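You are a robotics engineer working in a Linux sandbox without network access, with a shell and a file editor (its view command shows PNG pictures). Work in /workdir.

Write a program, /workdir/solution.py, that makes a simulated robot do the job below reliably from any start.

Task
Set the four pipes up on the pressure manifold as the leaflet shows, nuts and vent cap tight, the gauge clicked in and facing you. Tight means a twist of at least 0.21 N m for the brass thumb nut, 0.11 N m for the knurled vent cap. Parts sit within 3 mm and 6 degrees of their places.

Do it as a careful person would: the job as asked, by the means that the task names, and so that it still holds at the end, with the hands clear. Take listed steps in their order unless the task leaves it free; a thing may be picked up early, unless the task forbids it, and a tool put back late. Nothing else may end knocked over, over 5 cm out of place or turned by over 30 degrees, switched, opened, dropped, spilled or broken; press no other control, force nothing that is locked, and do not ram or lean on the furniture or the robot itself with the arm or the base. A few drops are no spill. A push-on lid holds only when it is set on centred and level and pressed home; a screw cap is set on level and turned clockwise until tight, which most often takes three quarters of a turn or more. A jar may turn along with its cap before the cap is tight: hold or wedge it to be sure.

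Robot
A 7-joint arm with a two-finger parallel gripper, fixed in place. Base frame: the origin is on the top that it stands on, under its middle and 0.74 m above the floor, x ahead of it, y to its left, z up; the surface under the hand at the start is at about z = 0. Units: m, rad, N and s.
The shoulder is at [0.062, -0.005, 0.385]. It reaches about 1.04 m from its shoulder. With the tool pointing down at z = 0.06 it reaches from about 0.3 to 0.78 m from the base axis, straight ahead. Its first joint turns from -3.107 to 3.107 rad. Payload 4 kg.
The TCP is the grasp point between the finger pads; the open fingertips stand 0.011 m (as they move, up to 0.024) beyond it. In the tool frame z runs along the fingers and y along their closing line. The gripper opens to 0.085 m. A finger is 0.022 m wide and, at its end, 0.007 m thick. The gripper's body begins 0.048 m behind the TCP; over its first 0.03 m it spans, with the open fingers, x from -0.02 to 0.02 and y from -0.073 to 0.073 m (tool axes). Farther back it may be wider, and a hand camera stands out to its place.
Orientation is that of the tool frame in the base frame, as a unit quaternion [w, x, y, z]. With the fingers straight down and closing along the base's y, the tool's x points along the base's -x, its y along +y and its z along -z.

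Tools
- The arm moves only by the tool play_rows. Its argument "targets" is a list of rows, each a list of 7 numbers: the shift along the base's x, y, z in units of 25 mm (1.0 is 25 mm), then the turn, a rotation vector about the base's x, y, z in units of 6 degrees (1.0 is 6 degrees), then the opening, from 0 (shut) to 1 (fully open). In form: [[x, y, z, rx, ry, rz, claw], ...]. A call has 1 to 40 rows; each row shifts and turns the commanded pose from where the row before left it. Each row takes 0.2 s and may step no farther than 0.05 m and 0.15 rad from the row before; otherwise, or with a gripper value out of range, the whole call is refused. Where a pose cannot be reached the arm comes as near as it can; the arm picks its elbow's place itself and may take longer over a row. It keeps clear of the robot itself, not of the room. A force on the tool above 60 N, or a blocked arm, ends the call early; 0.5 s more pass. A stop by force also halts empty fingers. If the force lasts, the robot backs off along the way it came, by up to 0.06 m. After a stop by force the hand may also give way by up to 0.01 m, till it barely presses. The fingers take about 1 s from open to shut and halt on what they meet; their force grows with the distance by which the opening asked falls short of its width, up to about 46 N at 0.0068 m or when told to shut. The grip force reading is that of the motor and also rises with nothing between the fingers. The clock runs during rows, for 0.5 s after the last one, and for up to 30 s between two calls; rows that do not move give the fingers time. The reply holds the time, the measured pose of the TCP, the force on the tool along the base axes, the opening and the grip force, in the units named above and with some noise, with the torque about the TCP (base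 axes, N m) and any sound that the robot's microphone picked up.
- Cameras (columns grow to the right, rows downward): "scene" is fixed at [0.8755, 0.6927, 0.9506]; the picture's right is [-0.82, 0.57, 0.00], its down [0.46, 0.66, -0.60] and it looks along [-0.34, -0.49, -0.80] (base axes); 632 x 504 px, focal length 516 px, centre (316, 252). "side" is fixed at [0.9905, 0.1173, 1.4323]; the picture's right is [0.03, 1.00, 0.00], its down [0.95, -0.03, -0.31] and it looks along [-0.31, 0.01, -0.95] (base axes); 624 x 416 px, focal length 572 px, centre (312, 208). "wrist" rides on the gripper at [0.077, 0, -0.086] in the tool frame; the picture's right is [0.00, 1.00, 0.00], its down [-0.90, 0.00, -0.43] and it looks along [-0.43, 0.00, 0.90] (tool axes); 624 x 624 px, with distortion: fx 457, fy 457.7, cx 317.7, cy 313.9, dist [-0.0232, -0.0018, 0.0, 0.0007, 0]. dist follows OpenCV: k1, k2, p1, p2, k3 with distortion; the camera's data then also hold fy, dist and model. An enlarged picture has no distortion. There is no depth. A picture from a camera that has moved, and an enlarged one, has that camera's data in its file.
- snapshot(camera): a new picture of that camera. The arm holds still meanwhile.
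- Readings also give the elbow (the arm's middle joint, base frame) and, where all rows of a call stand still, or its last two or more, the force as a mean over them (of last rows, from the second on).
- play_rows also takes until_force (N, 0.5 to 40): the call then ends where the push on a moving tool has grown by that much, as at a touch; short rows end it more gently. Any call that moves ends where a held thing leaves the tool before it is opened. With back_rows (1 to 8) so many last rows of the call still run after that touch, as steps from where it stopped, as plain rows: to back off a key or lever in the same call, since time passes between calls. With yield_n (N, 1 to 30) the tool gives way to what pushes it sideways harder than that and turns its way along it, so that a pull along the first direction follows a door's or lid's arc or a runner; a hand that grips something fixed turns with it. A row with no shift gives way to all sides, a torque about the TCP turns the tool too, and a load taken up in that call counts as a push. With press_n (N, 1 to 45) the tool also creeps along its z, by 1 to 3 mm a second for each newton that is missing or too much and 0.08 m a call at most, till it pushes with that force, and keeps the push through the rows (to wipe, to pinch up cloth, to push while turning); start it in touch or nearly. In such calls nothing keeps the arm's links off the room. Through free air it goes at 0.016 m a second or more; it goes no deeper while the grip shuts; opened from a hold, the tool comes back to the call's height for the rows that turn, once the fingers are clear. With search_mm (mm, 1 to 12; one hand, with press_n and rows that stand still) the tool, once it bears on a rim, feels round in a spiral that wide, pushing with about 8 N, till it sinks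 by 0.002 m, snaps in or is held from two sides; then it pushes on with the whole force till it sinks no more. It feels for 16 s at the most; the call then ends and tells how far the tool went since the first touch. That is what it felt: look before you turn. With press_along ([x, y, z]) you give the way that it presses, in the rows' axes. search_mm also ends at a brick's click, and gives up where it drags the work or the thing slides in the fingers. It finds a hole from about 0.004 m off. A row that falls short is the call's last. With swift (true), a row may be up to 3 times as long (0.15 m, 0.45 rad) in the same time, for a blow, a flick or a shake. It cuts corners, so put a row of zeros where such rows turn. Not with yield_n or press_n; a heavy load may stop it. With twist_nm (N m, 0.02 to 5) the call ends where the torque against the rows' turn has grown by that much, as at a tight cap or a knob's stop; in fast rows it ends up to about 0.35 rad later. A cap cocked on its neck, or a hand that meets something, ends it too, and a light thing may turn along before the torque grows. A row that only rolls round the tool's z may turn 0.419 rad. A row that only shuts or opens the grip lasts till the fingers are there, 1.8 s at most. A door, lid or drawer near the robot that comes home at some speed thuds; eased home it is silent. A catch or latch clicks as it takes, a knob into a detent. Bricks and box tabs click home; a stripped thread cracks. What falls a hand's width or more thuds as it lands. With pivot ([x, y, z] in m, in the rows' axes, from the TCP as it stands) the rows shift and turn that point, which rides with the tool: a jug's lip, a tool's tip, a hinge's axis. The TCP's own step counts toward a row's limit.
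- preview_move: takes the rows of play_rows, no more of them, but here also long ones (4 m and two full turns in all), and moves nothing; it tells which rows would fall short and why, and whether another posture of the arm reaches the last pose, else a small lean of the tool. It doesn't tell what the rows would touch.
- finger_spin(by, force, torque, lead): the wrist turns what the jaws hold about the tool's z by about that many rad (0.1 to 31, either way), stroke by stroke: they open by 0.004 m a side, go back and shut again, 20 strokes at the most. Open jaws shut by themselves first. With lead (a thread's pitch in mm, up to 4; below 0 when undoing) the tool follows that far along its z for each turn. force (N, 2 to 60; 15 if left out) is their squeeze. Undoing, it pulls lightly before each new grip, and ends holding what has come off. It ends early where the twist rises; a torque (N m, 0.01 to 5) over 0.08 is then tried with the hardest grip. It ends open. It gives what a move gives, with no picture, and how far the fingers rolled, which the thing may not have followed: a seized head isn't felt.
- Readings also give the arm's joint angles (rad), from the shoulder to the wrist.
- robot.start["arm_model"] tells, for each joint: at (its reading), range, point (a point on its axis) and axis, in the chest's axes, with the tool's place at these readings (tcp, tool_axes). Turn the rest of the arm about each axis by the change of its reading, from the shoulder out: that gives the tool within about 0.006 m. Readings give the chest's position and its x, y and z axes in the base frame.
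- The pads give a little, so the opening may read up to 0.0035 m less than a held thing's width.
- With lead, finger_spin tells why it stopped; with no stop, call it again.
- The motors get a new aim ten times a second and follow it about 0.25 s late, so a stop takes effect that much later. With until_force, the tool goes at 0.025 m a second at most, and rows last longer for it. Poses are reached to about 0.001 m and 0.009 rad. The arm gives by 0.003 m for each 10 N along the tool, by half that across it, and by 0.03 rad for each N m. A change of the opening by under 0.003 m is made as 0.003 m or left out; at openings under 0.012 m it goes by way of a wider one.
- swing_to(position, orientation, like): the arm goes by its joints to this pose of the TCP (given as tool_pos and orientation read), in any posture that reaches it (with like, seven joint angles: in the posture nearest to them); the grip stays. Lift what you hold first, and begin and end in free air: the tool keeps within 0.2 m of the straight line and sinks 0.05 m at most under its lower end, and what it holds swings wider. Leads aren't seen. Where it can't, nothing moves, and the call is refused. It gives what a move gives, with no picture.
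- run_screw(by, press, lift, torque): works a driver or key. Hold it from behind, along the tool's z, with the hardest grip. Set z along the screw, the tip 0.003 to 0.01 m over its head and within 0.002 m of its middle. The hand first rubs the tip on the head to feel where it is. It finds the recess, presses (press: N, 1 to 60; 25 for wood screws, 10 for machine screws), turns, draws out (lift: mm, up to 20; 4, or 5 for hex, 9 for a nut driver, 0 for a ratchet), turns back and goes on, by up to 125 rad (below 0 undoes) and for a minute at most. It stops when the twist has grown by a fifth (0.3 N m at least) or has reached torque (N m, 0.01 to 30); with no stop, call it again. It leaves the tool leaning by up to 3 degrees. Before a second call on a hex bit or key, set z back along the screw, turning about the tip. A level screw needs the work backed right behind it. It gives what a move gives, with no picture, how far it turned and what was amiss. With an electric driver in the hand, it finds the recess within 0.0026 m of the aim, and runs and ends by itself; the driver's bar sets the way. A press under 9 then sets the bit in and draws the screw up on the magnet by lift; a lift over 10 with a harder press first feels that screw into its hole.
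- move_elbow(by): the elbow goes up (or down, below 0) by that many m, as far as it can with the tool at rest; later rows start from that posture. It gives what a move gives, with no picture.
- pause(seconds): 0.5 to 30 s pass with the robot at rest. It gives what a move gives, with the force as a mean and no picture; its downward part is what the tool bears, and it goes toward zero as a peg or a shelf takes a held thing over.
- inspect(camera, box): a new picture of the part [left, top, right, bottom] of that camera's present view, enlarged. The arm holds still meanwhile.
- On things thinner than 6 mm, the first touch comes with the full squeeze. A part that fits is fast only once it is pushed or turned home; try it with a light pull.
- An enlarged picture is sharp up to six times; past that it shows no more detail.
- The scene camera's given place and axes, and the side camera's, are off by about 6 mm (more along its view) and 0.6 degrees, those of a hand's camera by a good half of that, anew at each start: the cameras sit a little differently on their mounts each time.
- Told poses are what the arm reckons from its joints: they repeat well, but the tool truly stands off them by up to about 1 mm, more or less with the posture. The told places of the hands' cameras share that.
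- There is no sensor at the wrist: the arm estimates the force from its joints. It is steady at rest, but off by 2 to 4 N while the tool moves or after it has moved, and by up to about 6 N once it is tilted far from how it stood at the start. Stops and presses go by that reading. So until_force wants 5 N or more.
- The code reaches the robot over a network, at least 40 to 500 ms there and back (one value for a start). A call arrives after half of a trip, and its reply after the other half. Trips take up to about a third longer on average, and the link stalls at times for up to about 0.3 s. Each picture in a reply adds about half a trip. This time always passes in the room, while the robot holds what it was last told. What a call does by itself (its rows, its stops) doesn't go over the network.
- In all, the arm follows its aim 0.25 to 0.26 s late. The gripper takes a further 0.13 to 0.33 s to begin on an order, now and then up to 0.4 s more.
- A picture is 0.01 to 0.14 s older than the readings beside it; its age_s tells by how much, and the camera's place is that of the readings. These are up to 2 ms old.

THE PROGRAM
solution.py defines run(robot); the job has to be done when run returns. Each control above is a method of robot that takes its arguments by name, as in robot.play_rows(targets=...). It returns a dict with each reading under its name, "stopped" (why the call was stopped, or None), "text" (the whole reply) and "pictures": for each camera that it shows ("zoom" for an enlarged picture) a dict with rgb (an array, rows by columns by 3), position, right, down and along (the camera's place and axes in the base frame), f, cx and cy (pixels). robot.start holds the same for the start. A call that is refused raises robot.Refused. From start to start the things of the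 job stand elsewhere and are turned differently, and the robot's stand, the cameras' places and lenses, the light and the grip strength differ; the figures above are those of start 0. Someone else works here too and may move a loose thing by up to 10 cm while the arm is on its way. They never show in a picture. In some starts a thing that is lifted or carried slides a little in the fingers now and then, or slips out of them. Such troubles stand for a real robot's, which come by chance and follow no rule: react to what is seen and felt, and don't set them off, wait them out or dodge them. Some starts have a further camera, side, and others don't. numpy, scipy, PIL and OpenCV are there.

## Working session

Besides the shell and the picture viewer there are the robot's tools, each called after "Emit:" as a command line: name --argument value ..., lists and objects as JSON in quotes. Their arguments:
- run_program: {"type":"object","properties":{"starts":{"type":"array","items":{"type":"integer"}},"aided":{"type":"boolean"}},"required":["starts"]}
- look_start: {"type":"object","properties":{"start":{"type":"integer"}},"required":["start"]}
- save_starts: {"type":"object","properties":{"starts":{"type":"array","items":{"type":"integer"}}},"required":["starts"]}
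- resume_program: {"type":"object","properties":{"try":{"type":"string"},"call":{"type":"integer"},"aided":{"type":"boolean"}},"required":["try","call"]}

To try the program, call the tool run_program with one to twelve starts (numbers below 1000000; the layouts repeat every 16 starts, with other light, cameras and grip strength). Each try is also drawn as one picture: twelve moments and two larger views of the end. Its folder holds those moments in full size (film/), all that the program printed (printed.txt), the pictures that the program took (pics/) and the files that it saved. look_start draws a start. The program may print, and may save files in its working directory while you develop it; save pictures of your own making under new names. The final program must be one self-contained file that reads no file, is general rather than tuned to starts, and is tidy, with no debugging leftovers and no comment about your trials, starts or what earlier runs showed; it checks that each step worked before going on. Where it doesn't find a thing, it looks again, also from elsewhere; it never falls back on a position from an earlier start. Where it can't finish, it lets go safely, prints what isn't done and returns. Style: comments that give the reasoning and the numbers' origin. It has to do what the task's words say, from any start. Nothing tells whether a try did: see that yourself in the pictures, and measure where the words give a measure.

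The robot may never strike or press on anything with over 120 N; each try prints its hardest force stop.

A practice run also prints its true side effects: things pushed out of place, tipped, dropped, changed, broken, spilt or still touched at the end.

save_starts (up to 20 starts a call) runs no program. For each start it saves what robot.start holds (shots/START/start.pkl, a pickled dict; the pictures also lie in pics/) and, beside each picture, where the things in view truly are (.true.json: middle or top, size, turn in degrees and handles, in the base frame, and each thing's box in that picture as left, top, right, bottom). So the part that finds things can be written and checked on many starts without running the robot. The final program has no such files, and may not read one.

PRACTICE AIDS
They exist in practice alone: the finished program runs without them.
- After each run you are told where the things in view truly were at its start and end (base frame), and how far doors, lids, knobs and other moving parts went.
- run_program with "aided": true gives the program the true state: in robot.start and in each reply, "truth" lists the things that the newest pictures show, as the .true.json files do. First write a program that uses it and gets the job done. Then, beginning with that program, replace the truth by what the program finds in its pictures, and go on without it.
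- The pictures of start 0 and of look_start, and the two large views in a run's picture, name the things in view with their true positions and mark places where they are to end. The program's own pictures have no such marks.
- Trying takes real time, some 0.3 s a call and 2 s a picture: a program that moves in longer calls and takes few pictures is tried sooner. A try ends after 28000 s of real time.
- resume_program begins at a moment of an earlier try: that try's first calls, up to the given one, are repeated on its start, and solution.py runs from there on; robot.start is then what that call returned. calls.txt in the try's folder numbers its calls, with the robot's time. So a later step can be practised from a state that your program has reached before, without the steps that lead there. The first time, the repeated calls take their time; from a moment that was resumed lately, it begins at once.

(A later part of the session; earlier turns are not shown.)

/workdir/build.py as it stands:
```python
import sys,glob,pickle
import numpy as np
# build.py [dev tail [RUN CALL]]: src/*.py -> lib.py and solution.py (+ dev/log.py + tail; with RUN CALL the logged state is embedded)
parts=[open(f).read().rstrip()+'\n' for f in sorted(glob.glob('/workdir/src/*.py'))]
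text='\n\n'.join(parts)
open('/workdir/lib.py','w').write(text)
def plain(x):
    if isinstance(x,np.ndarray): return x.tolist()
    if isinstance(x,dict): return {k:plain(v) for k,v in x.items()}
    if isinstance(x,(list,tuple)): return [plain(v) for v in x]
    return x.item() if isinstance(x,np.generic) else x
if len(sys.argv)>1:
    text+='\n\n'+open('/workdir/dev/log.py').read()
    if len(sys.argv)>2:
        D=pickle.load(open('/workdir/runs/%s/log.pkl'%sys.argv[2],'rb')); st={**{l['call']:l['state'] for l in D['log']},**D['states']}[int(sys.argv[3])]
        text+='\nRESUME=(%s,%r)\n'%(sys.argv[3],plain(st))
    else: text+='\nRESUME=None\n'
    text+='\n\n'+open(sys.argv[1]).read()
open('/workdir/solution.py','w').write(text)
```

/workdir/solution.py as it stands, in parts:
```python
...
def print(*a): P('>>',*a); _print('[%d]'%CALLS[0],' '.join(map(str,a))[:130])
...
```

Emit:
run_program --starts '[81,12,98,99,101,102,103,104,106,107,109,110]' --aided true

```text
start 81: the program ran to its end; ended at 2274 s after 1305 calls; force stops 0; side effects: none; picture: runs/056_start81/film.png
truly, at the start (base frame, m): pressure manifold middle [0.511, 0.041, 0.077], turned 88.0 degrees; flat gasket middle [0.605, -0.185, 0.022], turned 90.0 degrees; blue test pipe middle [0.625, -0.437, 0.045], turned 78.0 degrees; brass stopper middle [0.453, -0.371, 0.028], turned 86.0 degrees; flat gasket middle [0.535, -0.185, 0.022], turned 90.0 degrees; green test pipe middle [0.672, -0.322, 0.045], turned 95.0 degrees; brass stopper middle [0.535, -0.26, 0.028], turned 90.0 degrees; flat gasket middle [0.465, -0.185, 0.022], turned 90.0 degrees; black test pipe middle [0.411, -0.249, 0.053], turned -177.0 degrees; brass stopper middle [0.465, -0.26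, 0.028], turned 90.0 degrees; flat gasket middle [0.395, -0.185, 0.022], turned 90.0 degrees; yellow test pipe middle [0.507, -0.33, 0.053], turned 113.0 degrees; brass stopper middle [0.489, -0.427, 0.02], turned 70.0 degrees; clamp yoke middle [0.5, 0.295, 0.025], turned 180.0 degrees; brass thumb nut middle [0.619, 0.1, 0.008], turned -43.0 degrees; brass thumb nut middle [0.506, 0.352, 0.016], turned -33.0 degrees
truly, at the end (base frame, m): pressure manifold middle [0.511, 0.041, 0.077], turned 88.0 degrees; flat gasket middle [0.485, -0.033, 0.023], turned 70.0 degrees; blue test pipe middle [0.484, -0.033, 0.07], turned 38.0 degrees; brass stopper middle [0.487, 0.067, 0.122], turned -97.0 degrees; flat gasket middle [0.486, 0.017, 0.023], turned -7.0 degrees; green test pipe middle [0.486, 0.017, 0.07], turned -166.0 degrees; brass stopper middle [0.485, -0.033, 0.122], turned 54.0 degrees; flat gasket middle [0.488, 0.066, 0.023], turned 146.0 degrees; black test pipe middle [0.487, 0.067, 0.07], turned -64.0 degrees; brass stopper middle [0.486, 0.017, 0.122], turned -157.0 degrees; flat gasket middle [0.488, 0.117, 0.023], turned 137.0 degrees; yellow test pipe middle [0.489, 0.117, 0.07], turned -147.0 degrees; brass stopper middle [0.489, 0.117, 0.122], turned -170.0 degrees; clamp yoke middle [0.487, 0.042, 0.134], turned -92.0 degrees; brass thumb nut middle [0.483, -0.076, 0.147], turned 169.0 degrees; brass thumb nut middle [0.49, 0.16, 0.147], turned -60.0 degrees
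[1284] DONE
[1304] FURTHER left  0 right 15

start 12: the program ran to its end; ended at 2844 s after 1325 calls; force stops 1, the hardest at 60 N; side effects: none; picture: runs/056_start12/film.png
truly, at the start (base frame, m): pressure manifold middle [0.504, 0.266, 0.077], turned 91.0 degrees; flat gasket middle [0.605, 0.015, 0.022], turned 90.0 degrees; blue test pipe middle [0.526, -0.253, 0.045], turned -65.0 degrees; brass stopper middle [0.614, 0.236, 0.02], turned 166.0 degrees; flat gasket middle [0.535, 0.015, 0.022], turned 90.0 degrees; green test pipe middle [0.463, -0.222, 0.045], turned -45.0 degrees; brass stopper middle [0.535, -0.06, 0.028], turned 90.0 degrees; flat gasket middle [0.465, 0.015, 0.022], turned 90.0 degrees; black test pipe middle [0.642, -0.133, 0.053], turned -17.0 degrees; brass stopper middle [0.464, -0.095, 0.028], turned -64.0 degrees; flat gasket middle [0.395, 0.015, 0.022], turned 90.0 degrees; yellow test pipe middle [0.601, -0.238, 0.045], turned -63.0 degrees; brass stopper middle [0.657, 0.116, 0.02], turned 35.0 degrees; clamp yoke middle [0.5, 0.501, 0.025], turned -179.0 degrees; brass thumb nut middle [0.55, 0.637, 0.016], turned -137.0 degrees; brass thumb nut middle [0.547, 0.563, 0.016], turned -119.0 degrees
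truly, at the end (base frame, m): pressure manifold middle [0.504, 0.266, 0.077], turned 91.0 degrees; flat gasket middle [0.482, 0.191, 0.023], turned 97.0 degrees; blue test pipe middle [0.481, 0.191, 0.07], turned 19.0 degrees; brass stopper middle [0.482, 0.191, 0.122], turned -155.0 degrees; flat gasket middle [0.479, 0.341, 0.023], turned -79.0 degrees; green test pipe middle [0.48, 0.241, 0.07], turned 52.0 degrees; brass stopper middle [0.479, 0.341, 0.122], turned -179.0 degrees; flat gasket middle [0.48, 0.291, 0.023], turned -87.0 degrees; black test pipe middle [0.48, 0.291, 0.07], turned 64.0 degrees; brass stopper middle [0.479, 0.291, 0.122], turned 31.0 degrees; flat gasket middle [0.481, 0.241, 0.023], turned 113.0 degrees; yellow test pipe middle [0.479, 0.34, 0.07], turned 34.0 degrees; brass stopper middle [0.48, 0.241, 0.122], turned 104.0 degrees; clamp yoke middle [0.48, 0.266, 0.134], turned -89.0 degrees; brass thumb nut middle [0.482, 0.148, 0.147], turned 43.0 degrees; brass thumb nut middle [0.478, 0.384, 0.147], turned -164.0 degrees
[1094] vent cap: the cap needs a new grip; trying again.
[1303] DONE
[1324] FURTHER left  0 right 0

start 98: the program ran to its end; ended at 2592 s after 1285 calls; force stops 0; side effects: none; picture: runs/056_start98/film.png
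truly, at the start (base frame, m): pressure manifold middle [0.523, 0.17, 0.077], turned 135.0 degrees; flat gasket middle [0.771, 0.085, 0.022], turned 135.0 degrees; blue test pipe middle [0.848, 0.053, 0.053], turned -16.0 degrees; brass stopper middle [0.722, 0.203, 0.02], turned 117.0 degrees; flat gasket middle [0.721, 0.036, 0.022], turned 135.0 degrees; green test pipe middle [0.947, -0.126, 0.045], turned 154.0 degrees; brass stopper middle [0.774, -0.017, 0.028], turned 135.0 degrees; flat gasket middle [0.672, -0.014, 0.022], turned 135.0 degrees; black test pipe middle [0.646, 0.265, 0.045], turned -41.0 degrees; brass stopper middle [0.747, -0.081, 0.028], turned 48.0 degrees; flat gasket middle [0.622, -0.063, 0.022], turned 135.0 degrees; yellow test pipe middle [0.752, -0.254, 0.045], turned 140.0 degrees; brass stopper middle [0.85, -0.226, 0.02], turned -167.0 degrees; clamp yoke middle [0.347, 0.359, 0.025], turned -135.0 degrees; brass thumb nut middle [0.514, 0.324, 0.008], turned -20.0 degrees; brass thumb nut middle [0.297, 0.446, 0.017], turned -171.0 degrees
truly, at the end (base frame, m): pressure manifold middle [0.523, 0.17, 0.077], turned 135.0 degrees; flat gasket middle [0.524, 0.135, 0.023], turned 157.0 degrees; blue test pipe middle [0.559, 0.101, 0.07], turned -61.0 degrees; brass stopper middle [0.559, 0.101, 0.122], turned 86.0 degrees; flat gasket middle [0.454, 0.206, 0.023], turned -167.0 degrees; green test pipe middle [0.523, 0.136, 0.07], turned 46.0 degrees; brass stopper middle [0.454, 0.206, 0.122], turned 106.0 degrees; flat gasket middle [0.488, 0.171, 0.023], turned -148.0 degrees; black test pipe middle [0.489, 0.171, 0.07], turned -101.0 degrees; brass stopper middle [0.489, 0.171, 0.122], turned -4.0 degrees; flat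 gasket middle [0.559, 0.1, 0.023], turned 106.0 degrees; yellow test pipe middle [0.453, 0.206, 0.07], turned -64.0 degrees; brass stopper middle [0.524, 0.136, 0.122], turned 157.0 degrees; clamp yoke middle [0.506, 0.154, 0.134], turned 135.0 degrees; brass thumb nut middle [0.589, 0.069, 0.147], turned -157.0 degrees; brass thumb nut middle [0.423, 0.236, 0.147], turned -174.0 degrees
[598] stopper on port 2: the stopper is no longer where it was; trying again.
[1172] gauge: the arm stopped: stopped in row 1: the held thing left the tool; the commanded pose is now the measured one; trying again.
[1261] DONE
[1284] FURTHER left  0 right 14

start 99: the program ran to its end; ended at 2262 s after 1240 calls; force stops 0; side effects: none; picture: runs/056_start99/film.png
truly, at the start (base frame, m): pressure manifold middle [0.53, 0.113, 0.077], turned 137.0 degrees; flat gasket middle [0.771, 0.014, 0.022], turned 135.0 degrees; blue test pipe middle [0.958, -0.115, 0.045], turned -52.0 degrees; brass stopper middle [0.695, -0.356, 0.02], turned -4.0 degrees; flat gasket middle [0.721, -0.035, 0.022], turned 135.0 degrees; green test pipe middle [0.932, -0.169, 0.045], turned -9.0 degrees; brass stopper middle [0.774, -0.088, 0.028], turned 135.0 degrees; flat gasket middle [0.672, -0.085, 0.022], turned 135.0 degrees; black test pipe middle [0.721, 0.089, 0.045], turned -149.0 degrees; brass stopper middle [0.725, -0.138, 0.028], turned 135.0 degrees; flat gasket middle [0.622, -0.134, 0.022], turned 135.0 degrees; yellow test pipe middle [0.797, -0.343, 0.045], turned -37.0 degrees; brass stopper middle [0.623, 0.151, 0.02], turned 46.0 degrees; clamp yoke middle [0.358, 0.288, 0.025], turned -133.0 degrees; brass thumb nut middle [0.375, 0.482, 0.012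], turned 68.0 degrees; brass thumb nut middle [0.3, 0.398, 0.016], turned 175.0 degrees
truly, at the end (base frame, m): pressure manifold middle [0.53, 0.113, 0.077], turned 137.0 degrees; flat gasket middle [0.568, 0.044, 0.023], turned 133.0 degrees; blue test pipe middle [0.568, 0.044, 0.07], turned 22.0 degrees; brass stopper middle [0.568, 0.044, 0.122], turned -19.0 degrees; flat gasket middle [0.495, 0.113, 0.023], turned -177.0 degrees; green test pipe middle [0.532, 0.078, 0.07], turned -115.0 degrees; brass stopper middle [0.459, 0.147, 0.122], turned 85.0 degrees; flat gasket middle [0.458, 0.147, 0.023], turned -137.0 degrees; black test pipe middle [0.495, 0.112, 0.07], turned -177.0 degrees; brass stopper middle [0.495, 0.113, 0.122], turned 110.0 degrees; flat gasket middle [0.532, 0.079, 0.023], turned 87.0 degrees; yellow test pipe middle [0.459, 0.147, 0.07], turned 119.0 degrees; brass stopper middle [0.532, 0.079, 0.122], turned -30.0 degrees; clamp yoke middle [0.514, 0.096, 0.134], turned 137.0 degrees; brass thumb nut middle [0.599, 0.015, 0.147], turned -4.0 degrees; brass thumb nut middle [0.427, 0.177, 0.147], turned 91.0 degrees
[1218] DONE
[1239] FURTHER left  0 right 0

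start 101: the program ran to its end; ended at 2195 s after 1239 calls; force stops 0; side effects: none; picture: runs/056_start101/film.png
truly, at the start (base frame, m): pressure manifold middle [0.518, 0.199, 0.077], turned 131.0 degrees; flat gasket middle [0.771, 0.085, 0.022], turned 135.0 degrees; blue test pipe middle [0.63, 0.249, 0.045], turned -146.0 degrees; brass stopper middle [0.919, -0.17, 0.02], turned -35.0 degrees; flat gasket middle [0.721, 0.036, 0.022], turned 135.0 degrees; green test pipe middle [0.95, -0.118, 0.045], turned 58.0 degrees; brass stopper middle [0.774, -0.017, 0.028], turned 135.0 degrees; flat gasket middle [0.672, -0.014, 0.022], turned 135.0 degrees; black test pipe middle [0.68, -0.257, 0.015], turned 135.0 degrees; brass stopper middle [0.724, -0.096, 0.028], turned 173.0 degrees; flat gasket middle [0.622, -0.063, 0.022], turned 135.0 degrees; yellow test pipe middle [0.817, -0.239, 0.045], turned -116.0 degrees; brass stopper middle [0.636, -0.206, 0.02], turned -40.0 degrees; clamp yoke middle [0.339, 0.359, 0.025], turned -139.0 degrees; brass thumb nut middle [0.39, 0.19, 0.008], turned 40.0 degrees; brass thumb nut middle [0.307, 0.456, 0.016], turned 131.0 degrees
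truly, at the end (base frame, m): pressure manifold middle [0.518, 0.198, 0.077], turned 131.0 degrees; flat gasket middle [0.549, 0.127, 0.023], turned 170.0 degrees; blue test pipe middle [0.55, 0.126, 0.07], turned 160.0 degrees; brass stopper middle [0.451, 0.24, 0.122], turned -67.0 degrees; flat gasket middle [0.45, 0.239, 0.023], turned -176.0 degrees; green test pipe middle [0.516, 0.163, 0.07], turned 110.0 degrees; brass stopper middle [0.483, 0.202, 0.122], turned 96.0 degrees; flat gasket middle [0.484, 0.202, 0.023], turned -61.0 degrees; black test pipe middle [0.484, 0.202, 0.07], turned 147.0 degrees; brass stopper middle [0.517, 0.164, 0.122], turned 148.0 degrees; flat gasket middle [0.516, 0.164, 0.023], turned 94.0 degrees; yellow test pipe middle [0.451, 0.239, 0.07], turned 34.0 degrees; brass stopper middle [0.55, 0.126, 0.122], turned -36.0 degrees; clamp yoke middle [0.499, 0.183, 0.134], turned 131.0 degrees; brass thumb nut middle [0.577, 0.094, 0.147], turned -9.0 degrees; brass thumb nut middle [0.422, 0.271, 0.147], turned 113.0 degrees
[1215] DONE
[1238] FURTHER left  0 right 0

start 102: the program ran to its end; ended at 2438 s after 1326 calls; force stops 1, the hardest at 60 N; side effects: none; picture: runs/056_start102/film.png
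truly, at the start (base frame, m): pressure manifold middle [0.484, 0.042, 0.077], turned 131.0 degrees; flat gasket middle [0.709, -0.054, 0.022], turned 136.0 degrees; blue test pipe middle [0.568, -0.338, 0.045], turned 21.0 degrees; brass stopper middle [0.763, -0.105, 0.028], turned 136.0 degrees; flat gasket middle [0.661, -0.104, 0.022], turned 136.0 degrees; green test pipe middle [0.623, -0.436, 0.045], turned 152.0 degrees; brass stopper middle [0.715, -0.156, 0.028], turned 136.0 degrees; flat gasket middle [0.612, -0.155, 0.022], turned 136.0 degrees; black test pipe middle [0.634, -0.314, 0.053], turned 36.0 degrees; brass stopper middle [0.672, -0.195, 0.028], turned -76.0 degrees; flat gasket middle [0.564, -0.206, 0.022], turned 136.0 degrees; yellow test pipe middle [0.622, 0.054, 0.045], turned -128.0 degrees; brass stopper middle [0.902, -0.223, 0.02], turned -102.0 degrees; clamp yoke middle [0.286, 0.228, 0.025], turned -133.0 degrees; brass thumb nut middle [0.459, 0.234, 0.008], turned 112.0 degrees; brass thumb nut middle [0.243, 0.322, 0.016], turned 137.0 degrees
truly, at the end (base frame, m): pressure manifold middle [0.484, 0.042, 0.077], turned 131.0 degrees; flat gasket middle [0.482, 0.008, 0.023], turned 92.0 degrees; blue test pipe middle [0.515, -0.03, 0.07], turned 29.0 degrees; brass stopper middle [0.483, 0.008, 0.122], turned 107.0 degrees; flat gasket middle [0.45, 0.046, 0.023], turned 174.0 degrees; green test pipe middle [0.483, 0.008, 0.07], turned 163.0 degrees; brass stopper middle [0.417, 0.083, 0.122], turned 110.0 degrees; flat gasket middle [0.417, 0.083, 0.023], turned -115.0 degrees; black test pipe middle [0.45, 0.045, 0.07], turned 34.0 degrees; brass stopper middle [0.449, 0.045, 0.122], turned -133.0 degrees; flat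 gasket middle [0.515, -0.029, 0.023], turned 78.0 degrees; yellow test pipe middle [0.416, 0.083, 0.07], turned -176.0 degrees; brass stopper middle [0.515, -0.03, 0.122], turned -166.0 degrees; clamp yoke middle [0.466, 0.027, 0.134], turned 131.0 degrees; brass thumb nut middle [0.544, -0.062, 0.147], turned -6.0 degrees; brass thumb nut middle [0.388, 0.115, 0.147], turned 96.0 degrees
[190] gasket on port 1: the gasket is no longer where it was; trying again.
[610] stopper on port 2: the arm stopped: stopped in row 5: the held thing left the tool; the commanded pose is now the measured one; tr
[873] right nut, and both nuts tight: the arm stopped: stopped in row 5: the held thing left the tool; the commanded pose is now the mea
[1196] gauge: the arm doesn't reach; trying again.
[1207] gauge: the gauge needs a new grip; trying again.
[1304] DONE
[1325] FURTHER left  0 right 1

start 103: the program ran to its end; ended at 2355 s after 1310 calls; force stops 0; side effects: none; picture: runs/056_start103/film.png
truly, at the start (base frame, m): pressure manifold middle [0.49, 0.05, 0.077], turned 90.0 degrees; flat gasket middle [0.605, -0.185, 0.022], turned 90.0 degrees; blue test pipe middle [0.674, -0.368, 0.045], turned -54.0 degrees; brass stopper middle [0.5, -0.406, 0.019], turned 178.0 degrees; flat gasket middle [0.535, -0.185, 0.022], turned 90.0 degrees; green test pipe middle [0.509, -0.12, 0.045], turned -107.0 degrees; brass stopper middle [0.535, -0.26, 0.028], turned 90.0 degrees; flat gasket middle [0.465, -0.185, 0.022], turned 90.0 degrees; black test pipe middle [0.642, 0.084, 0.045], turned 120.0 degrees; brass stopper middle [0.463, -0.276, 0.028], turned 169.0 degrees; flat gasket middle [0.395, -0.185, 0.022], turned 90.0 degrees; yellow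 test pipe middle [0.619, -0.069, 0.045], turned -89.0 degrees; brass stopper middle [0.445, -0.449, 0.02], turned -108.0 degrees; clamp yoke middle [0.528, 0.301, 0.025], turned -176.0 degrees; brass thumb nut middle [0.633, 0.369, 0.016], turned -137.0 degrees; brass thumb nut middle [0.521, 0.364, 0.016], turned -117.0 degrees
truly, at the end (base frame, m): pressure manifold middle [0.49, 0.05, 0.077], turned 90.0 degrees; flat gasket middle [0.466, 0.075, 0.023], turned -69.0 degrees; blue test pipe middle [0.466, -0.025, 0.07], turned -115.0 degrees; brass stopper middle [0.467, 0.125, 0.122], turned -89.0 degrees; flat gasket middle [0.466, 0.125, 0.023], turned 167.0 degrees; green test pipe middle [0.466, 0.025, 0.07], turned -160.0 degrees; brass stopper middle [0.466, 0.024, 0.122], turned -165.0 degrees; flat gasket middle [0.466, 0.025, 0.023], turned 117.0 degrees; black test pipe middle [0.466, 0.074, 0.07], turned -178.0 degrees; brass stopper middle [0.467, -0.025, 0.122], turned 145.0 degrees; flat gasket middle [0.466, -0.026, 0.023], turned 90.0 degrees; yellow test pipe middle [0.466, 0.125, 0.07], turned 3.0 degrees; brass stopper middle [0.467, 0.074, 0.122], turned -12.0 degrees; clamp yoke middle [0.466, 0.049, 0.134], turned -90.0 degrees; brass thumb nut middle [0.466, -0.068, 0.147], turned 45.0 degrees; brass thumb nut middle [0.466, 0.168, 0.147], turned -179.0 degrees
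[1287] DONE
[1309] FURTHER left  0 right 0

start 104: the program ran to its end; ended at 2404 s after 1471 calls; force stops 0; side effects: none; picture: runs/056_start104/film.png
truly, at the start (base frame, m): pressure manifold middle [0.505, 0.278, 0.077], turned 88.0 degrees; flat gasket middle [0.605, 0.015, 0.022], turned 90.0 degrees; blue test pipe middle [0.671, -0.011, 0.045], turned 144.0 degrees; brass stopper middle [0.423, -0.267, 0.02], turned -73.0 degrees; flat gasket middle [0.535, 0.015, 0.022], turned 90.0 degrees; green test pipe middle [0.423, -0.156, 0.053], turned -126.0 degrees; brass stopper middle [0.535, -0.06, 0.028], turned 90.0 degrees; flat gasket middle [0.465, 0.015, 0.022], turned 90.0 degrees; black test pipe middle [0.608, -0.168, 0.053], turned -148.0 degrees; brass stopper middle [0.467, -0.095, 0.028], turned 32.0 degrees; flat gasket middle [0.395, 0.015, 0.022], turned 90.0 degrees; yellow test pipe middle [0.678, -0.115, 0.045], turned 27.0 degrees; brass stopper middle [0.552, 0.097, 0.02], turned 91.0 degrees; clamp yoke middle [0.501, 0.495, 0.025], turned -179.0 degrees; brass thumb nut middle [0.66, 0.258, 0.008], turned 56.0 degrees; brass thumb nut middle [0.539, 0.59, 0.016], turned 91.0 degrees
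truly, at the end (base frame, m): pressure manifold middle [0.505, 0.278, 0.077], turned 88.0 degrees; flat gasket middle [0.484, 0.355, 0.023], turned -62.0 degrees; blue test pipe middle [0.478, 0.204, 0.07], turned -164.0 degrees; brass stopper middle [0.479, 0.204, 0.122], turned 25.0 degrees; flat gasket middle [0.482, 0.304, 0.023], turned -63.0 degrees; green test pipe middle [0.48, 0.254, 0.07], turned -33.0 degrees; brass stopper middle [0.483, 0.305, 0.122], turned 180.0 degrees; flat gasket middle [0.48, 0.254, 0.023], turned 108.0 degrees; black test pipe middle [0.482, 0.304, 0.07], turned -57.0 degrees; brass stopper middle [0.484, 0.355, 0.122], turned 109.0 degrees; flat gasket middle [0.478, 0.204, 0.023], turned 156.0 degrees; yellow test pipe middle [0.484, 0.355, 0.07], turned 103.0 degrees; brass stopper middle [0.48, 0.254, 0.122], turned 38.0 degrees; clamp yoke middle [0.481, 0.279, 0.134], turned -92.0 degrees; brass thumb nut middle [0.476, 0.161, 0.147], turned -71.0 degrees; brass thumb nut middle [0.486, 0.397, 0.147], turned 112.0 degrees
[557] stopper on port 2: the arm stopped: stopped in row 6: the held thing left the tool; the commanded pose is now the measured one; tr
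[638] stopper on port 2: the arm stopped: stopped in row 7: the held thing left the tool; the commanded pose is now the measured one; tr
[799] yoke: the arm stopped: stopped in row 5: the held thing left the tool; the commanded pose is now the measured one; trying again.
[1189] vent cap: the arm stopped: stopped in row 23: the held thing left the tool; the commanded pose is now the measured one; trying aga
[1448] DONE
[1470] FURTHER left  0 right 2

start 106: the program ran to its end; ended at 2498 s after 1275 calls; force stops 0; side effects: none; picture: runs/056_start106/film.png
truly, at the start (base frame, m): pressure manifold middle [0.504, 0.065, 0.077], turned 94.0 degrees; flat gasket middle [0.605, -0.185, 0.022], turned 90.0 degrees; blue test pipe middle [0.357, -0.431, 0.045], turned 136.0 degrees; brass stopper middle [0.6, -0.465, 0.02], turned 165.0 degrees; flat gasket middle [0.535, -0.185, 0.022], turned 90.0 degrees; green test pipe middle [0.513, -0.41, 0.045], turned -93.0 degrees; brass stopper middle [0.535, -0.26, 0.028], turned 90.0 degrees; flat gasket middle [0.465, -0.185, 0.022], turned 90.0 degrees; black test pipe middle [0.423, -0.338, 0.053], turned 120.0 degrees; brass stopper middle [0.442, -0.248, 0.028], turned 110.0 degrees; flat gasket middle [0.395, -0.185, 0.022], turned 90.0 degrees; yellow test pipe middle [0.608, -0.057, 0.045], turned 125.0 degrees; brass stopper middle [0.687, -0.329, 0.02], turned 109.0 degrees; clamp yoke middle [0.53, 0.315, 0.025], turned -168.0 degrees; brass thumb nut middle [0.632, 0.033, 0.008], turned -169.0 degrees; brass thumb nut middle [0.549, 0.416, 0.016], turned 102.0 degrees
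truly, at the end (base frame, m): pressure manifold middle [0.505, 0.065, 0.077], turned 94.0 degrees; flat gasket middle [0.486, -0.011, 0.023], turned 50.0 degrees; blue test pipe middle [0.486, -0.011, 0.07], turned 127.0 degrees; brass stopper middle [0.486, -0.011, 0.122], turned 149.0 degrees; flat gasket middle [0.479, 0.089, 0.023], turned 147.0 degrees; green test pipe middle [0.482, 0.039, 0.07], turned 28.0 degrees; brass stopper middle [0.479, 0.089, 0.122], turned -157.0 degrees; flat gasket middle [0.476, 0.139, 0.023], turned 160.0 degrees; black test pipe middle [0.479, 0.089, 0.07], turned -125.0 degrees; brass stopper middle [0.477, 0.139, 0.122], turned -137.0 degrees; flat gasket middle [0.482, 0.038, 0.023], turned 141.0 degrees; yellow test pipe middle [0.476, 0.139, 0.07], turned -163.0 degrees; brass stopper middle [0.483, 0.039, 0.122], turned -144.0 degrees; clamp yoke middle [0.481, 0.064, 0.134], turned -86.0 degrees; brass thumb nut middle [0.488, -0.054, 0.147], turned 88.0 degrees; brass thumb nut middle [0.473, 0.182, 0.147], turned 84.0 degrees
[452] green pipe on port 2: the arm stopped: stopped in row 1: the held thing left the tool; the commanded pose is now the measured one;
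[1253] DONE
[1274] FURTHER left  0 right 0

start 107: the program ran to its end; ended at 2497 s after 1254 calls; force stops 0; side effects: none; picture: runs/056_start107/film.png
truly, at the start (base frame, m): pressure manifold middle [0.49, 0.15, 0.077], turned 90.0 degrees; flat gasket middle [0.605, -0.085, 0.022], turned 90.0 degrees; blue test pipe middle [0.311, -0.238, 0.045], turned -115.0 degrees; brass stopper middle [0.627, 0.123, 0.02], turned 165.0 degrees; flat gasket middle [0.535, -0.085, 0.022], turned 90.0 degrees; green test pipe middle [0.348, -0.329, 0.045], turned -6.0 degrees; brass stopper middle [0.535, -0.16, 0.028], turned 90.0 degrees; flat gasket middle [0.465, -0.085, 0.022], turned 90.0 degrees; black test pipe middle [0.601, 0.054, 0.045], turned 73.0 degrees; brass stopper middle [0.465, -0.16, 0.028], turned 90.0 degrees; flat gasket middle [0.395, -0.085, 0.022], turned 90.0 degrees; yellow test pipe middle [0.495, -0.321, 0.015], turned 27.0 degrees; brass stopper middle [0.455, -0.382, 0.02], turned 101.0 degrees; clamp yoke middle [0.493, 0.376, 0.025], turned 172.0 degrees; brass thumb nut middle [0.562, 0.526, 0.016], turned -29.0 degrees; brass thumb nut middle [0.545, 0.464, 0.016], turned 82.0 degrees
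truly, at the end (base frame, m): pressure manifold middle [0.49, 0.15, 0.077], turned 90.0 degrees; flat gasket middle [0.466, 0.125, 0.023], turned 85.0 degrees; blue test pipe middle [0.466, 0.075, 0.07], turned -14.0 degrees; brass stopper middle [0.467, 0.126, 0.122], turned -130.0 degrees; flat gasket middle [0.466, 0.225, 0.023], turned -82.0 degrees; green test pipe middle [0.466, 0.125, 0.07], turned 114.0 degrees; brass stopper middle [0.465, 0.225, 0.122], turned -175.0 degrees; flat gasket middle [0.466, 0.175, 0.023], turned -85.0 degrees; black test pipe middle [0.466, 0.175, 0.07], turned 132.0 degrees; brass stopper middle [0.467, 0.175, 0.122], turned -162.0 degrees; flat gasket middle [0.466, 0.075, 0.023], turned 127.0 degrees; yellow test pipe middle [0.466, 0.225, 0.07], turned 172.0 degrees; brass stopper middle [0.466, 0.075, 0.122], turned -158.0 degrees; clamp yoke middle [0.466, 0.149, 0.134], turned -90.0 degrees; brass thumb nut middle [0.466, 0.268, 0.147], turned -4.0 degrees; brass thumb nut middle [0.466, 0.032, 0.147], turned -76.0 degrees
[605] stopper on port 2: the arm stopped: stopped in row 5: the held thing left the tool; the commanded pose is now the measured one; tr
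[1231] DONE
[1253] FURTHER left  0 right 0

start 109: the program ran to its end; ended at 2471 s after 1236 calls; force stops 0; side effects: none; picture: runs/056_start109/film.png
truly, at the start (base frame, m): pressure manifold middle [0.506, 0.133, 0.077], turned 92.0 degrees; flat gasket middle [0.605, -0.135, 0.022], turned 90.0 degrees; blue test pipe middle [0.39, -0.219, 0.053], turned -114.0 degrees; brass stopper middle [0.635, -0.185, 0.028], turned 93.0 degrees; flat gasket middle [0.535, -0.135, 0.022], turned 90.0 degrees; green test pipe middle [0.517, -0.407, 0.045], turned -76.0 degrees; brass stopper middle [0.535, -0.21, 0.028], turned 90.0 degrees; flat gasket middle [0.465, -0.135, 0.022], turned 90.0 degrees; black test pipe middle [0.637, 0.084, 0.045], turned -109.0 degrees; brass stopper middle [0.503, -0.265, 0.028], turned 96.0 degrees; flat gasket middle [0.395, -0.135, 0.022], turned 90.0 degrees; yellow test pipe middle [0.353, -0.378, 0.045], turned -140.0 degrees; brass stopper middle [0.598, -0.041, 0.02], turned 97.0 degrees; clamp yoke middle [0.5, 0.345, 0.025], turned 180.0 degrees; brass thumb nut middle [0.48, 0.522, 0.013], turned 6.0 degrees; brass thumb nut middle [0.535, 0.404, 0.016], turned -49.0 degrees
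truly, at the end (base frame, m): pressure manifold middle [0.506, 0.133, 0.077], turned 92.0 degrees; flat gasket middle [0.479, 0.208, 0.023], turned -67.0 degrees; blue test pipe middle [0.485, 0.057, 0.07], turned -13.0 degrees; brass stopper middle [0.483, 0.108, 0.122], turned -161.0 degrees; flat gasket middle [0.481, 0.158, 0.023], turned 158.0 degrees; green test pipe middle [0.483, 0.108, 0.07], turned 34.0 degrees; brass stopper middle [0.482, 0.158, 0.122], turned 148.0 degrees; flat gasket middle [0.483, 0.107, 0.023], turned 126.0 degrees; black test pipe middle [0.481, 0.158, 0.07], turned -47.0 degrees; brass stopper middle [0.48, 0.207, 0.122], turned -166.0 degrees; flat gasket middle [0.485, 0.058, 0.023], turned -60.0 degrees; yellow test pipe middle [0.479, 0.207, 0.07], turned -24.0 degrees; brass stopper middle [0.485, 0.057, 0.122], turned 160.0 degrees; clamp yoke middle [0.482, 0.132, 0.134], turned -88.0 degrees; brass thumb nut middle [0.477, 0.25, 0.147], turned 44.0 degrees; brass thumb nut middle [0.486, 0.014, 0.147], turned 141.0 degrees
[1214] DONE
[1235] FURTHER left  0 right 0

start 110: the program ran to its end; ended at 2245 s after 1235 calls; force stops 0; side effects: none; picture: runs/056_start110/film.png
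truly, at the start (base frame, m): pressure manifold middle [0.543, -0.219, 0.077], turned -139.0 degrees; flat gasket middle [0.438, -0.417, 0.022], turned 45.0 degrees; blue test pipe middle [0.121, -0.304, 0.045], turned -179.0 degrees; brass stopper middle [0.215, -0.566, 0.02], turned -73.0 degrees; flat gasket middle [0.389, -0.368, 0.022], turned 45.0 degrees; green test pipe middle [0.239, -0.335, 0.053], turned 156.0 degrees; brass stopper middle [0.322, -0.445, 0.028], turned -108.0 degrees; flat gasket middle [0.339, -0.318, 0.022], turned 45.0 degrees; black test pipe middle [0.095, -0.417, 0.045], turned 147.0 degrees; brass stopper middle [0.286, -0.371, 0.028], turned 45.0 degrees; flat gasket middle [0.29, -0.269, 0.022], turned 45.0 degrees; yellow test pipe middle [0.159, -0.519, 0.045], turned 146.0 degrees; brass stopper middle [0.37, -0.578, 0.02], turned -170.0 degrees; clamp yoke middle [0.68, -0.05, 0.025], turned 136.0 degrees; brass thumb nut middle [0.864, 0.025, 0.011], turned 144.0 degrees; brass thumb nut middle [0.734, -0.021, 0.016], turned 69.0 degrees
truly, at the end (base frame, m): pressure manifold middle [0.543, -0.219, 0.077], turned -139.0 degrees; flat gasket middle [0.616, -0.188, 0.023], turned -68.0 degrees; blue test pipe middle [0.616, -0.188, 0.07], turned 142.0 degrees; brass stopper middle [0.578, -0.221, 0.122], turned 24.0 degrees; flat gasket middle [0.541, -0.253, 0.023], turned 60.0 degrees; green test pipe middle [0.578, -0.221, 0.07], turned -123.0 degrees; brass stopper middle [0.503, -0.286, 0.122], turned -42.0 degrees; flat gasket middle [0.503, -0.286, 0.023], turned 61.0 degrees; black test pipe middle [0.541, -0.253, 0.07], turned -103.0 degrees; brass stopper middle [0.541, -0.253, 0.122], turned 139.0 degrees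; flat gasket middle [0.578, -0.22, 0.023], turned -100.0 degrees; yellow test pipe middle [0.502, -0.286, 0.07], turned -114.0 degrees; brass stopper middle [0.616, -0.188, 0.122], turned -96.0 degrees; clamp yoke middle [0.558, -0.237, 0.134], turned -139.0 degrees; brass thumb nut middle [0.648, -0.16, 0.147], turned 89.0 degrees; brass thumb nut middle [0.47, -0.314, 0.147], turned 34.0 degrees
[1212] DONE
[1234] FURTHER left  0 right 0
```

```bash
cd /workdir; for s in 81 12 98 99 101 102 103 104 106 107 109 110; do echo -n "$s: "; sed -n '/== left nut/,/== vent cap/p' runs/056_start$s/dev.txt | awk '/stroke/{for(i=1;i<=NF;i++) if($i=="stroke") printf "%s@%s ",$(i+1),substr($(i+3),3)} /sight/{printf "|"} /==/{printf " // "}' | sed 's/||*/|/g'; echo; grep -h "SOUND" runs/056_start$s/dev.txt | sed "s/.*heard', '//; s/')\]//" | tr '\n' ' '; grep -h "confirm cap\|confirm gauge" runs/056_start$s/dev.txt | sed 's/.*confirm//; s/sup.*//' | tr '\n' ';'; echo; done; grep -h -B3 -A1 "STOP.*\(60\|above\|limit\)" runs/056_start12/dev.txt runs/056_start102/dev.txt | grep -v "row\b.*: force F" | tail -12 | cut -c1-170
```

```text
81:  // |1.06@56 0.05@56 |0.01@35 0.02@35 0.02@35 |1.42@56 1.1@56 0.06@56 0.48@56 |0.01@35 0.02@35 0.03@35 | // |0.66@46 0.08@46 0.08@46 0.1@46 | // 
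snap  cap aside 1.1 over -0.7 turned 0.1 ; gauge aside 0.2 over -0.1 turned 0.4 ;
12:  // |0.88@35 |0.68@56 0.25@56 0.94@56 0.07@56 1.08@56 |0.04@35 0.06@35 0.05@35 |0.8@56 0.36@56 0.46@56 0.44@56 |0.03@35 0.02@35 0.03@35 | // |0.89@46 0.08@46 0.09@46 0.41@46 | // 
snap  cap aside 1.1 over -0.4 turned 0.3 ; gauge aside 0.3 over 0.5 turned 0.9 ;
98:  // |1.13@56 0.19@56 0.21@56 0.22@56 |1.42@56 1.59@56 0.12@56 0.22@56 0.21@56 | // |0.7@46 0.06@46 0.04@46 0.07@46 | // 
snap  cap aside 1.0 over -0.6 turned 0.1 ; gauge aside 0.0 over 0.1 turned 0.4 ;
99:  // |0.23@56 0.21@56 0.52@56 |0.03@35 0.03@35 0.03@35 |2.77@56 0.29@56 0.39@56 0.38@56 | // |0.9@46 1.52@46 1.76@46 1.81@46 0.33@46 0.31@46 0.34@46 | // 
snap  cap aside 1.1 over -0.7 turned 0.1 ; gauge aside 0.1 over -0.3 turned 0.5 ;
101:  // |0.17@56 0.28@56 0.36@56 |2.52@56 1.79@56 0.19@56 0.17@56 0.17@56 | // |0.89@46 0.05@46 0.39@46 0.11@46 | // 
snap  cap aside 1.1 over -0.8 turned 0.1 ; gauge aside 0.3 over -0.3 turned 0.2 ;
102:  // |0.39@56 0.43@56 0.44@56 |0.17@56 0.7@56 0.18@56 0.14@56 0.18@56 | // |0.83@46 0.33@46 0.88@46 0.27@46 0.4@46 0.36@46 | // 
snap  cap aside 1.0 over -0.4 turned 0.2 ; gauge aside 0.8 over 0.3 turned 0.2 ;
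103:  // |1.57@56 1.66@56 |0.04@35 0.04@35 0.04@35 |0.3@56 0.88@56 0.32@56 0.32@56 0.35@56 | // |0.77@46 0.19@46 0.21@46 0.22@46 | // 
snap  cap aside 1.2 over -0.6 turned 0.1 ; gauge aside 0.8 over -0.0 turned 0.2 ;
104:  // |1.7@35 |2.86@35 |0.77@56 0.33@56 2.06@56 |0.01@35 0.01@35 0.02@35 |0.72@56 0.44@56 0.81@56 0.28@56 0.3@56 0.32@56 | // |0.69@46 0.16@46 0.13@46 0.14@46 | // 
snap  cap aside 1.3 over -0.7 turned 0.2 ; gauge aside 0.2 over -0.1 turned 0.3 ;
106:  // |2.25@56 0.88@56 0.41@56 0.41@56 0.4@56 |2.61@56 0.02@56 1.61@56 0.02@56 0.56@56 |0.0@35 0.01@35 0.01@35 | // |0.72@46 0.18@46 0.12@46 0.17@46 | // 
snap  cap aside 1.2 over -0.4 turned 0.2 ; gauge aside 0.5 over -0.2 turned 0.5 ;
107:  // |1.68@56 0.28@56 0.31@56 0.38@56 |0.1@56 0.65@56 0.1@56 0.09@56 0.11@56 | // |1.07@46 0.03@46 0.08@46 0.11@46 | // 
snap  cap aside 1.1 over -0.3 turned 0.2 ; gauge aside 0.2 over 0.5 turned 0.7 ;
109:  // |1.46@56 1.04@56 0.05@56 2.75@56 |0.09@35 0.09@35 0.09@35 |0.29@56 0.24@56 0.28@56 | // |0.67@46 0.07@46 0.07@46 0.06@46 | // 
snap  cap aside 1.2 over -0.6 turned 0.1 ; gauge aside 0.6 over -0.1 turned 0.8 ;
110:  // |2.72@56 0.68@56 0.24@56 0.18@56 0.26@56 |0.56@56 0.7@56 0.18@56 0.22@56 0.83@56 |0.22@35 0.24@35 0.23@35 | // |0.59@46 0.03@46 0.14@46 0.62@46 0.23@46 0.11@46 0.13@46 | // 
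snap  cap aside 0.3 over 1.2 turned 0.4 ; gauge aside 0.2 over -0.0 turned 0.3 ;
[1288 2769s]   track manifold [-0.2, 0.4] 0.02 sup 0.58
[1295 2783s]   STOP row 3: the force on the tool passed its limit at 60 N (the readings are from after the sto F [0.7, -2.0, -1.3]
[1295 2783s]   SOUND [('heard', 'snap')]
--
[1290 2372s]   track manifold [-0.2, -0.0] 0.03 sup 0.48
[1295 2381s]   STOP row 5: the force on the tool passed its limit at 60 N (the readings are from after the sto F [0.6, -0.3, 1.2]
[1295 2381s]   SOUND [('heard', 'snap')]
```

```bash
cd /workdir && python build.py && python dev/unused.py && grep -n -i -E "#.*\b(trial|earlier run|start [0-9]|debug|todo)" solution.py; python -c "import solution; print('imports fine')"; cp solution.py dbg/solution_final.py; md5sum solution.py
```

```text
unused: [('run', 2373)]
edges 175 {'eye'}
longest line 139
[(2339, 'print(f"{step.name}: {trouble}; trying again.")'), (2356, 'print(f"Looking round: {trouble}; trying again.")'), (2378, 'print("The manifold is set up.")'), (2381, 'print(f"Giving up: {trouble}. Not done: {\'; \'.join(undone + [\'the last look\'])}.")')]
imports fine
c26db181edb2fd7ec9c3d65963d6eadf  solution.py
```

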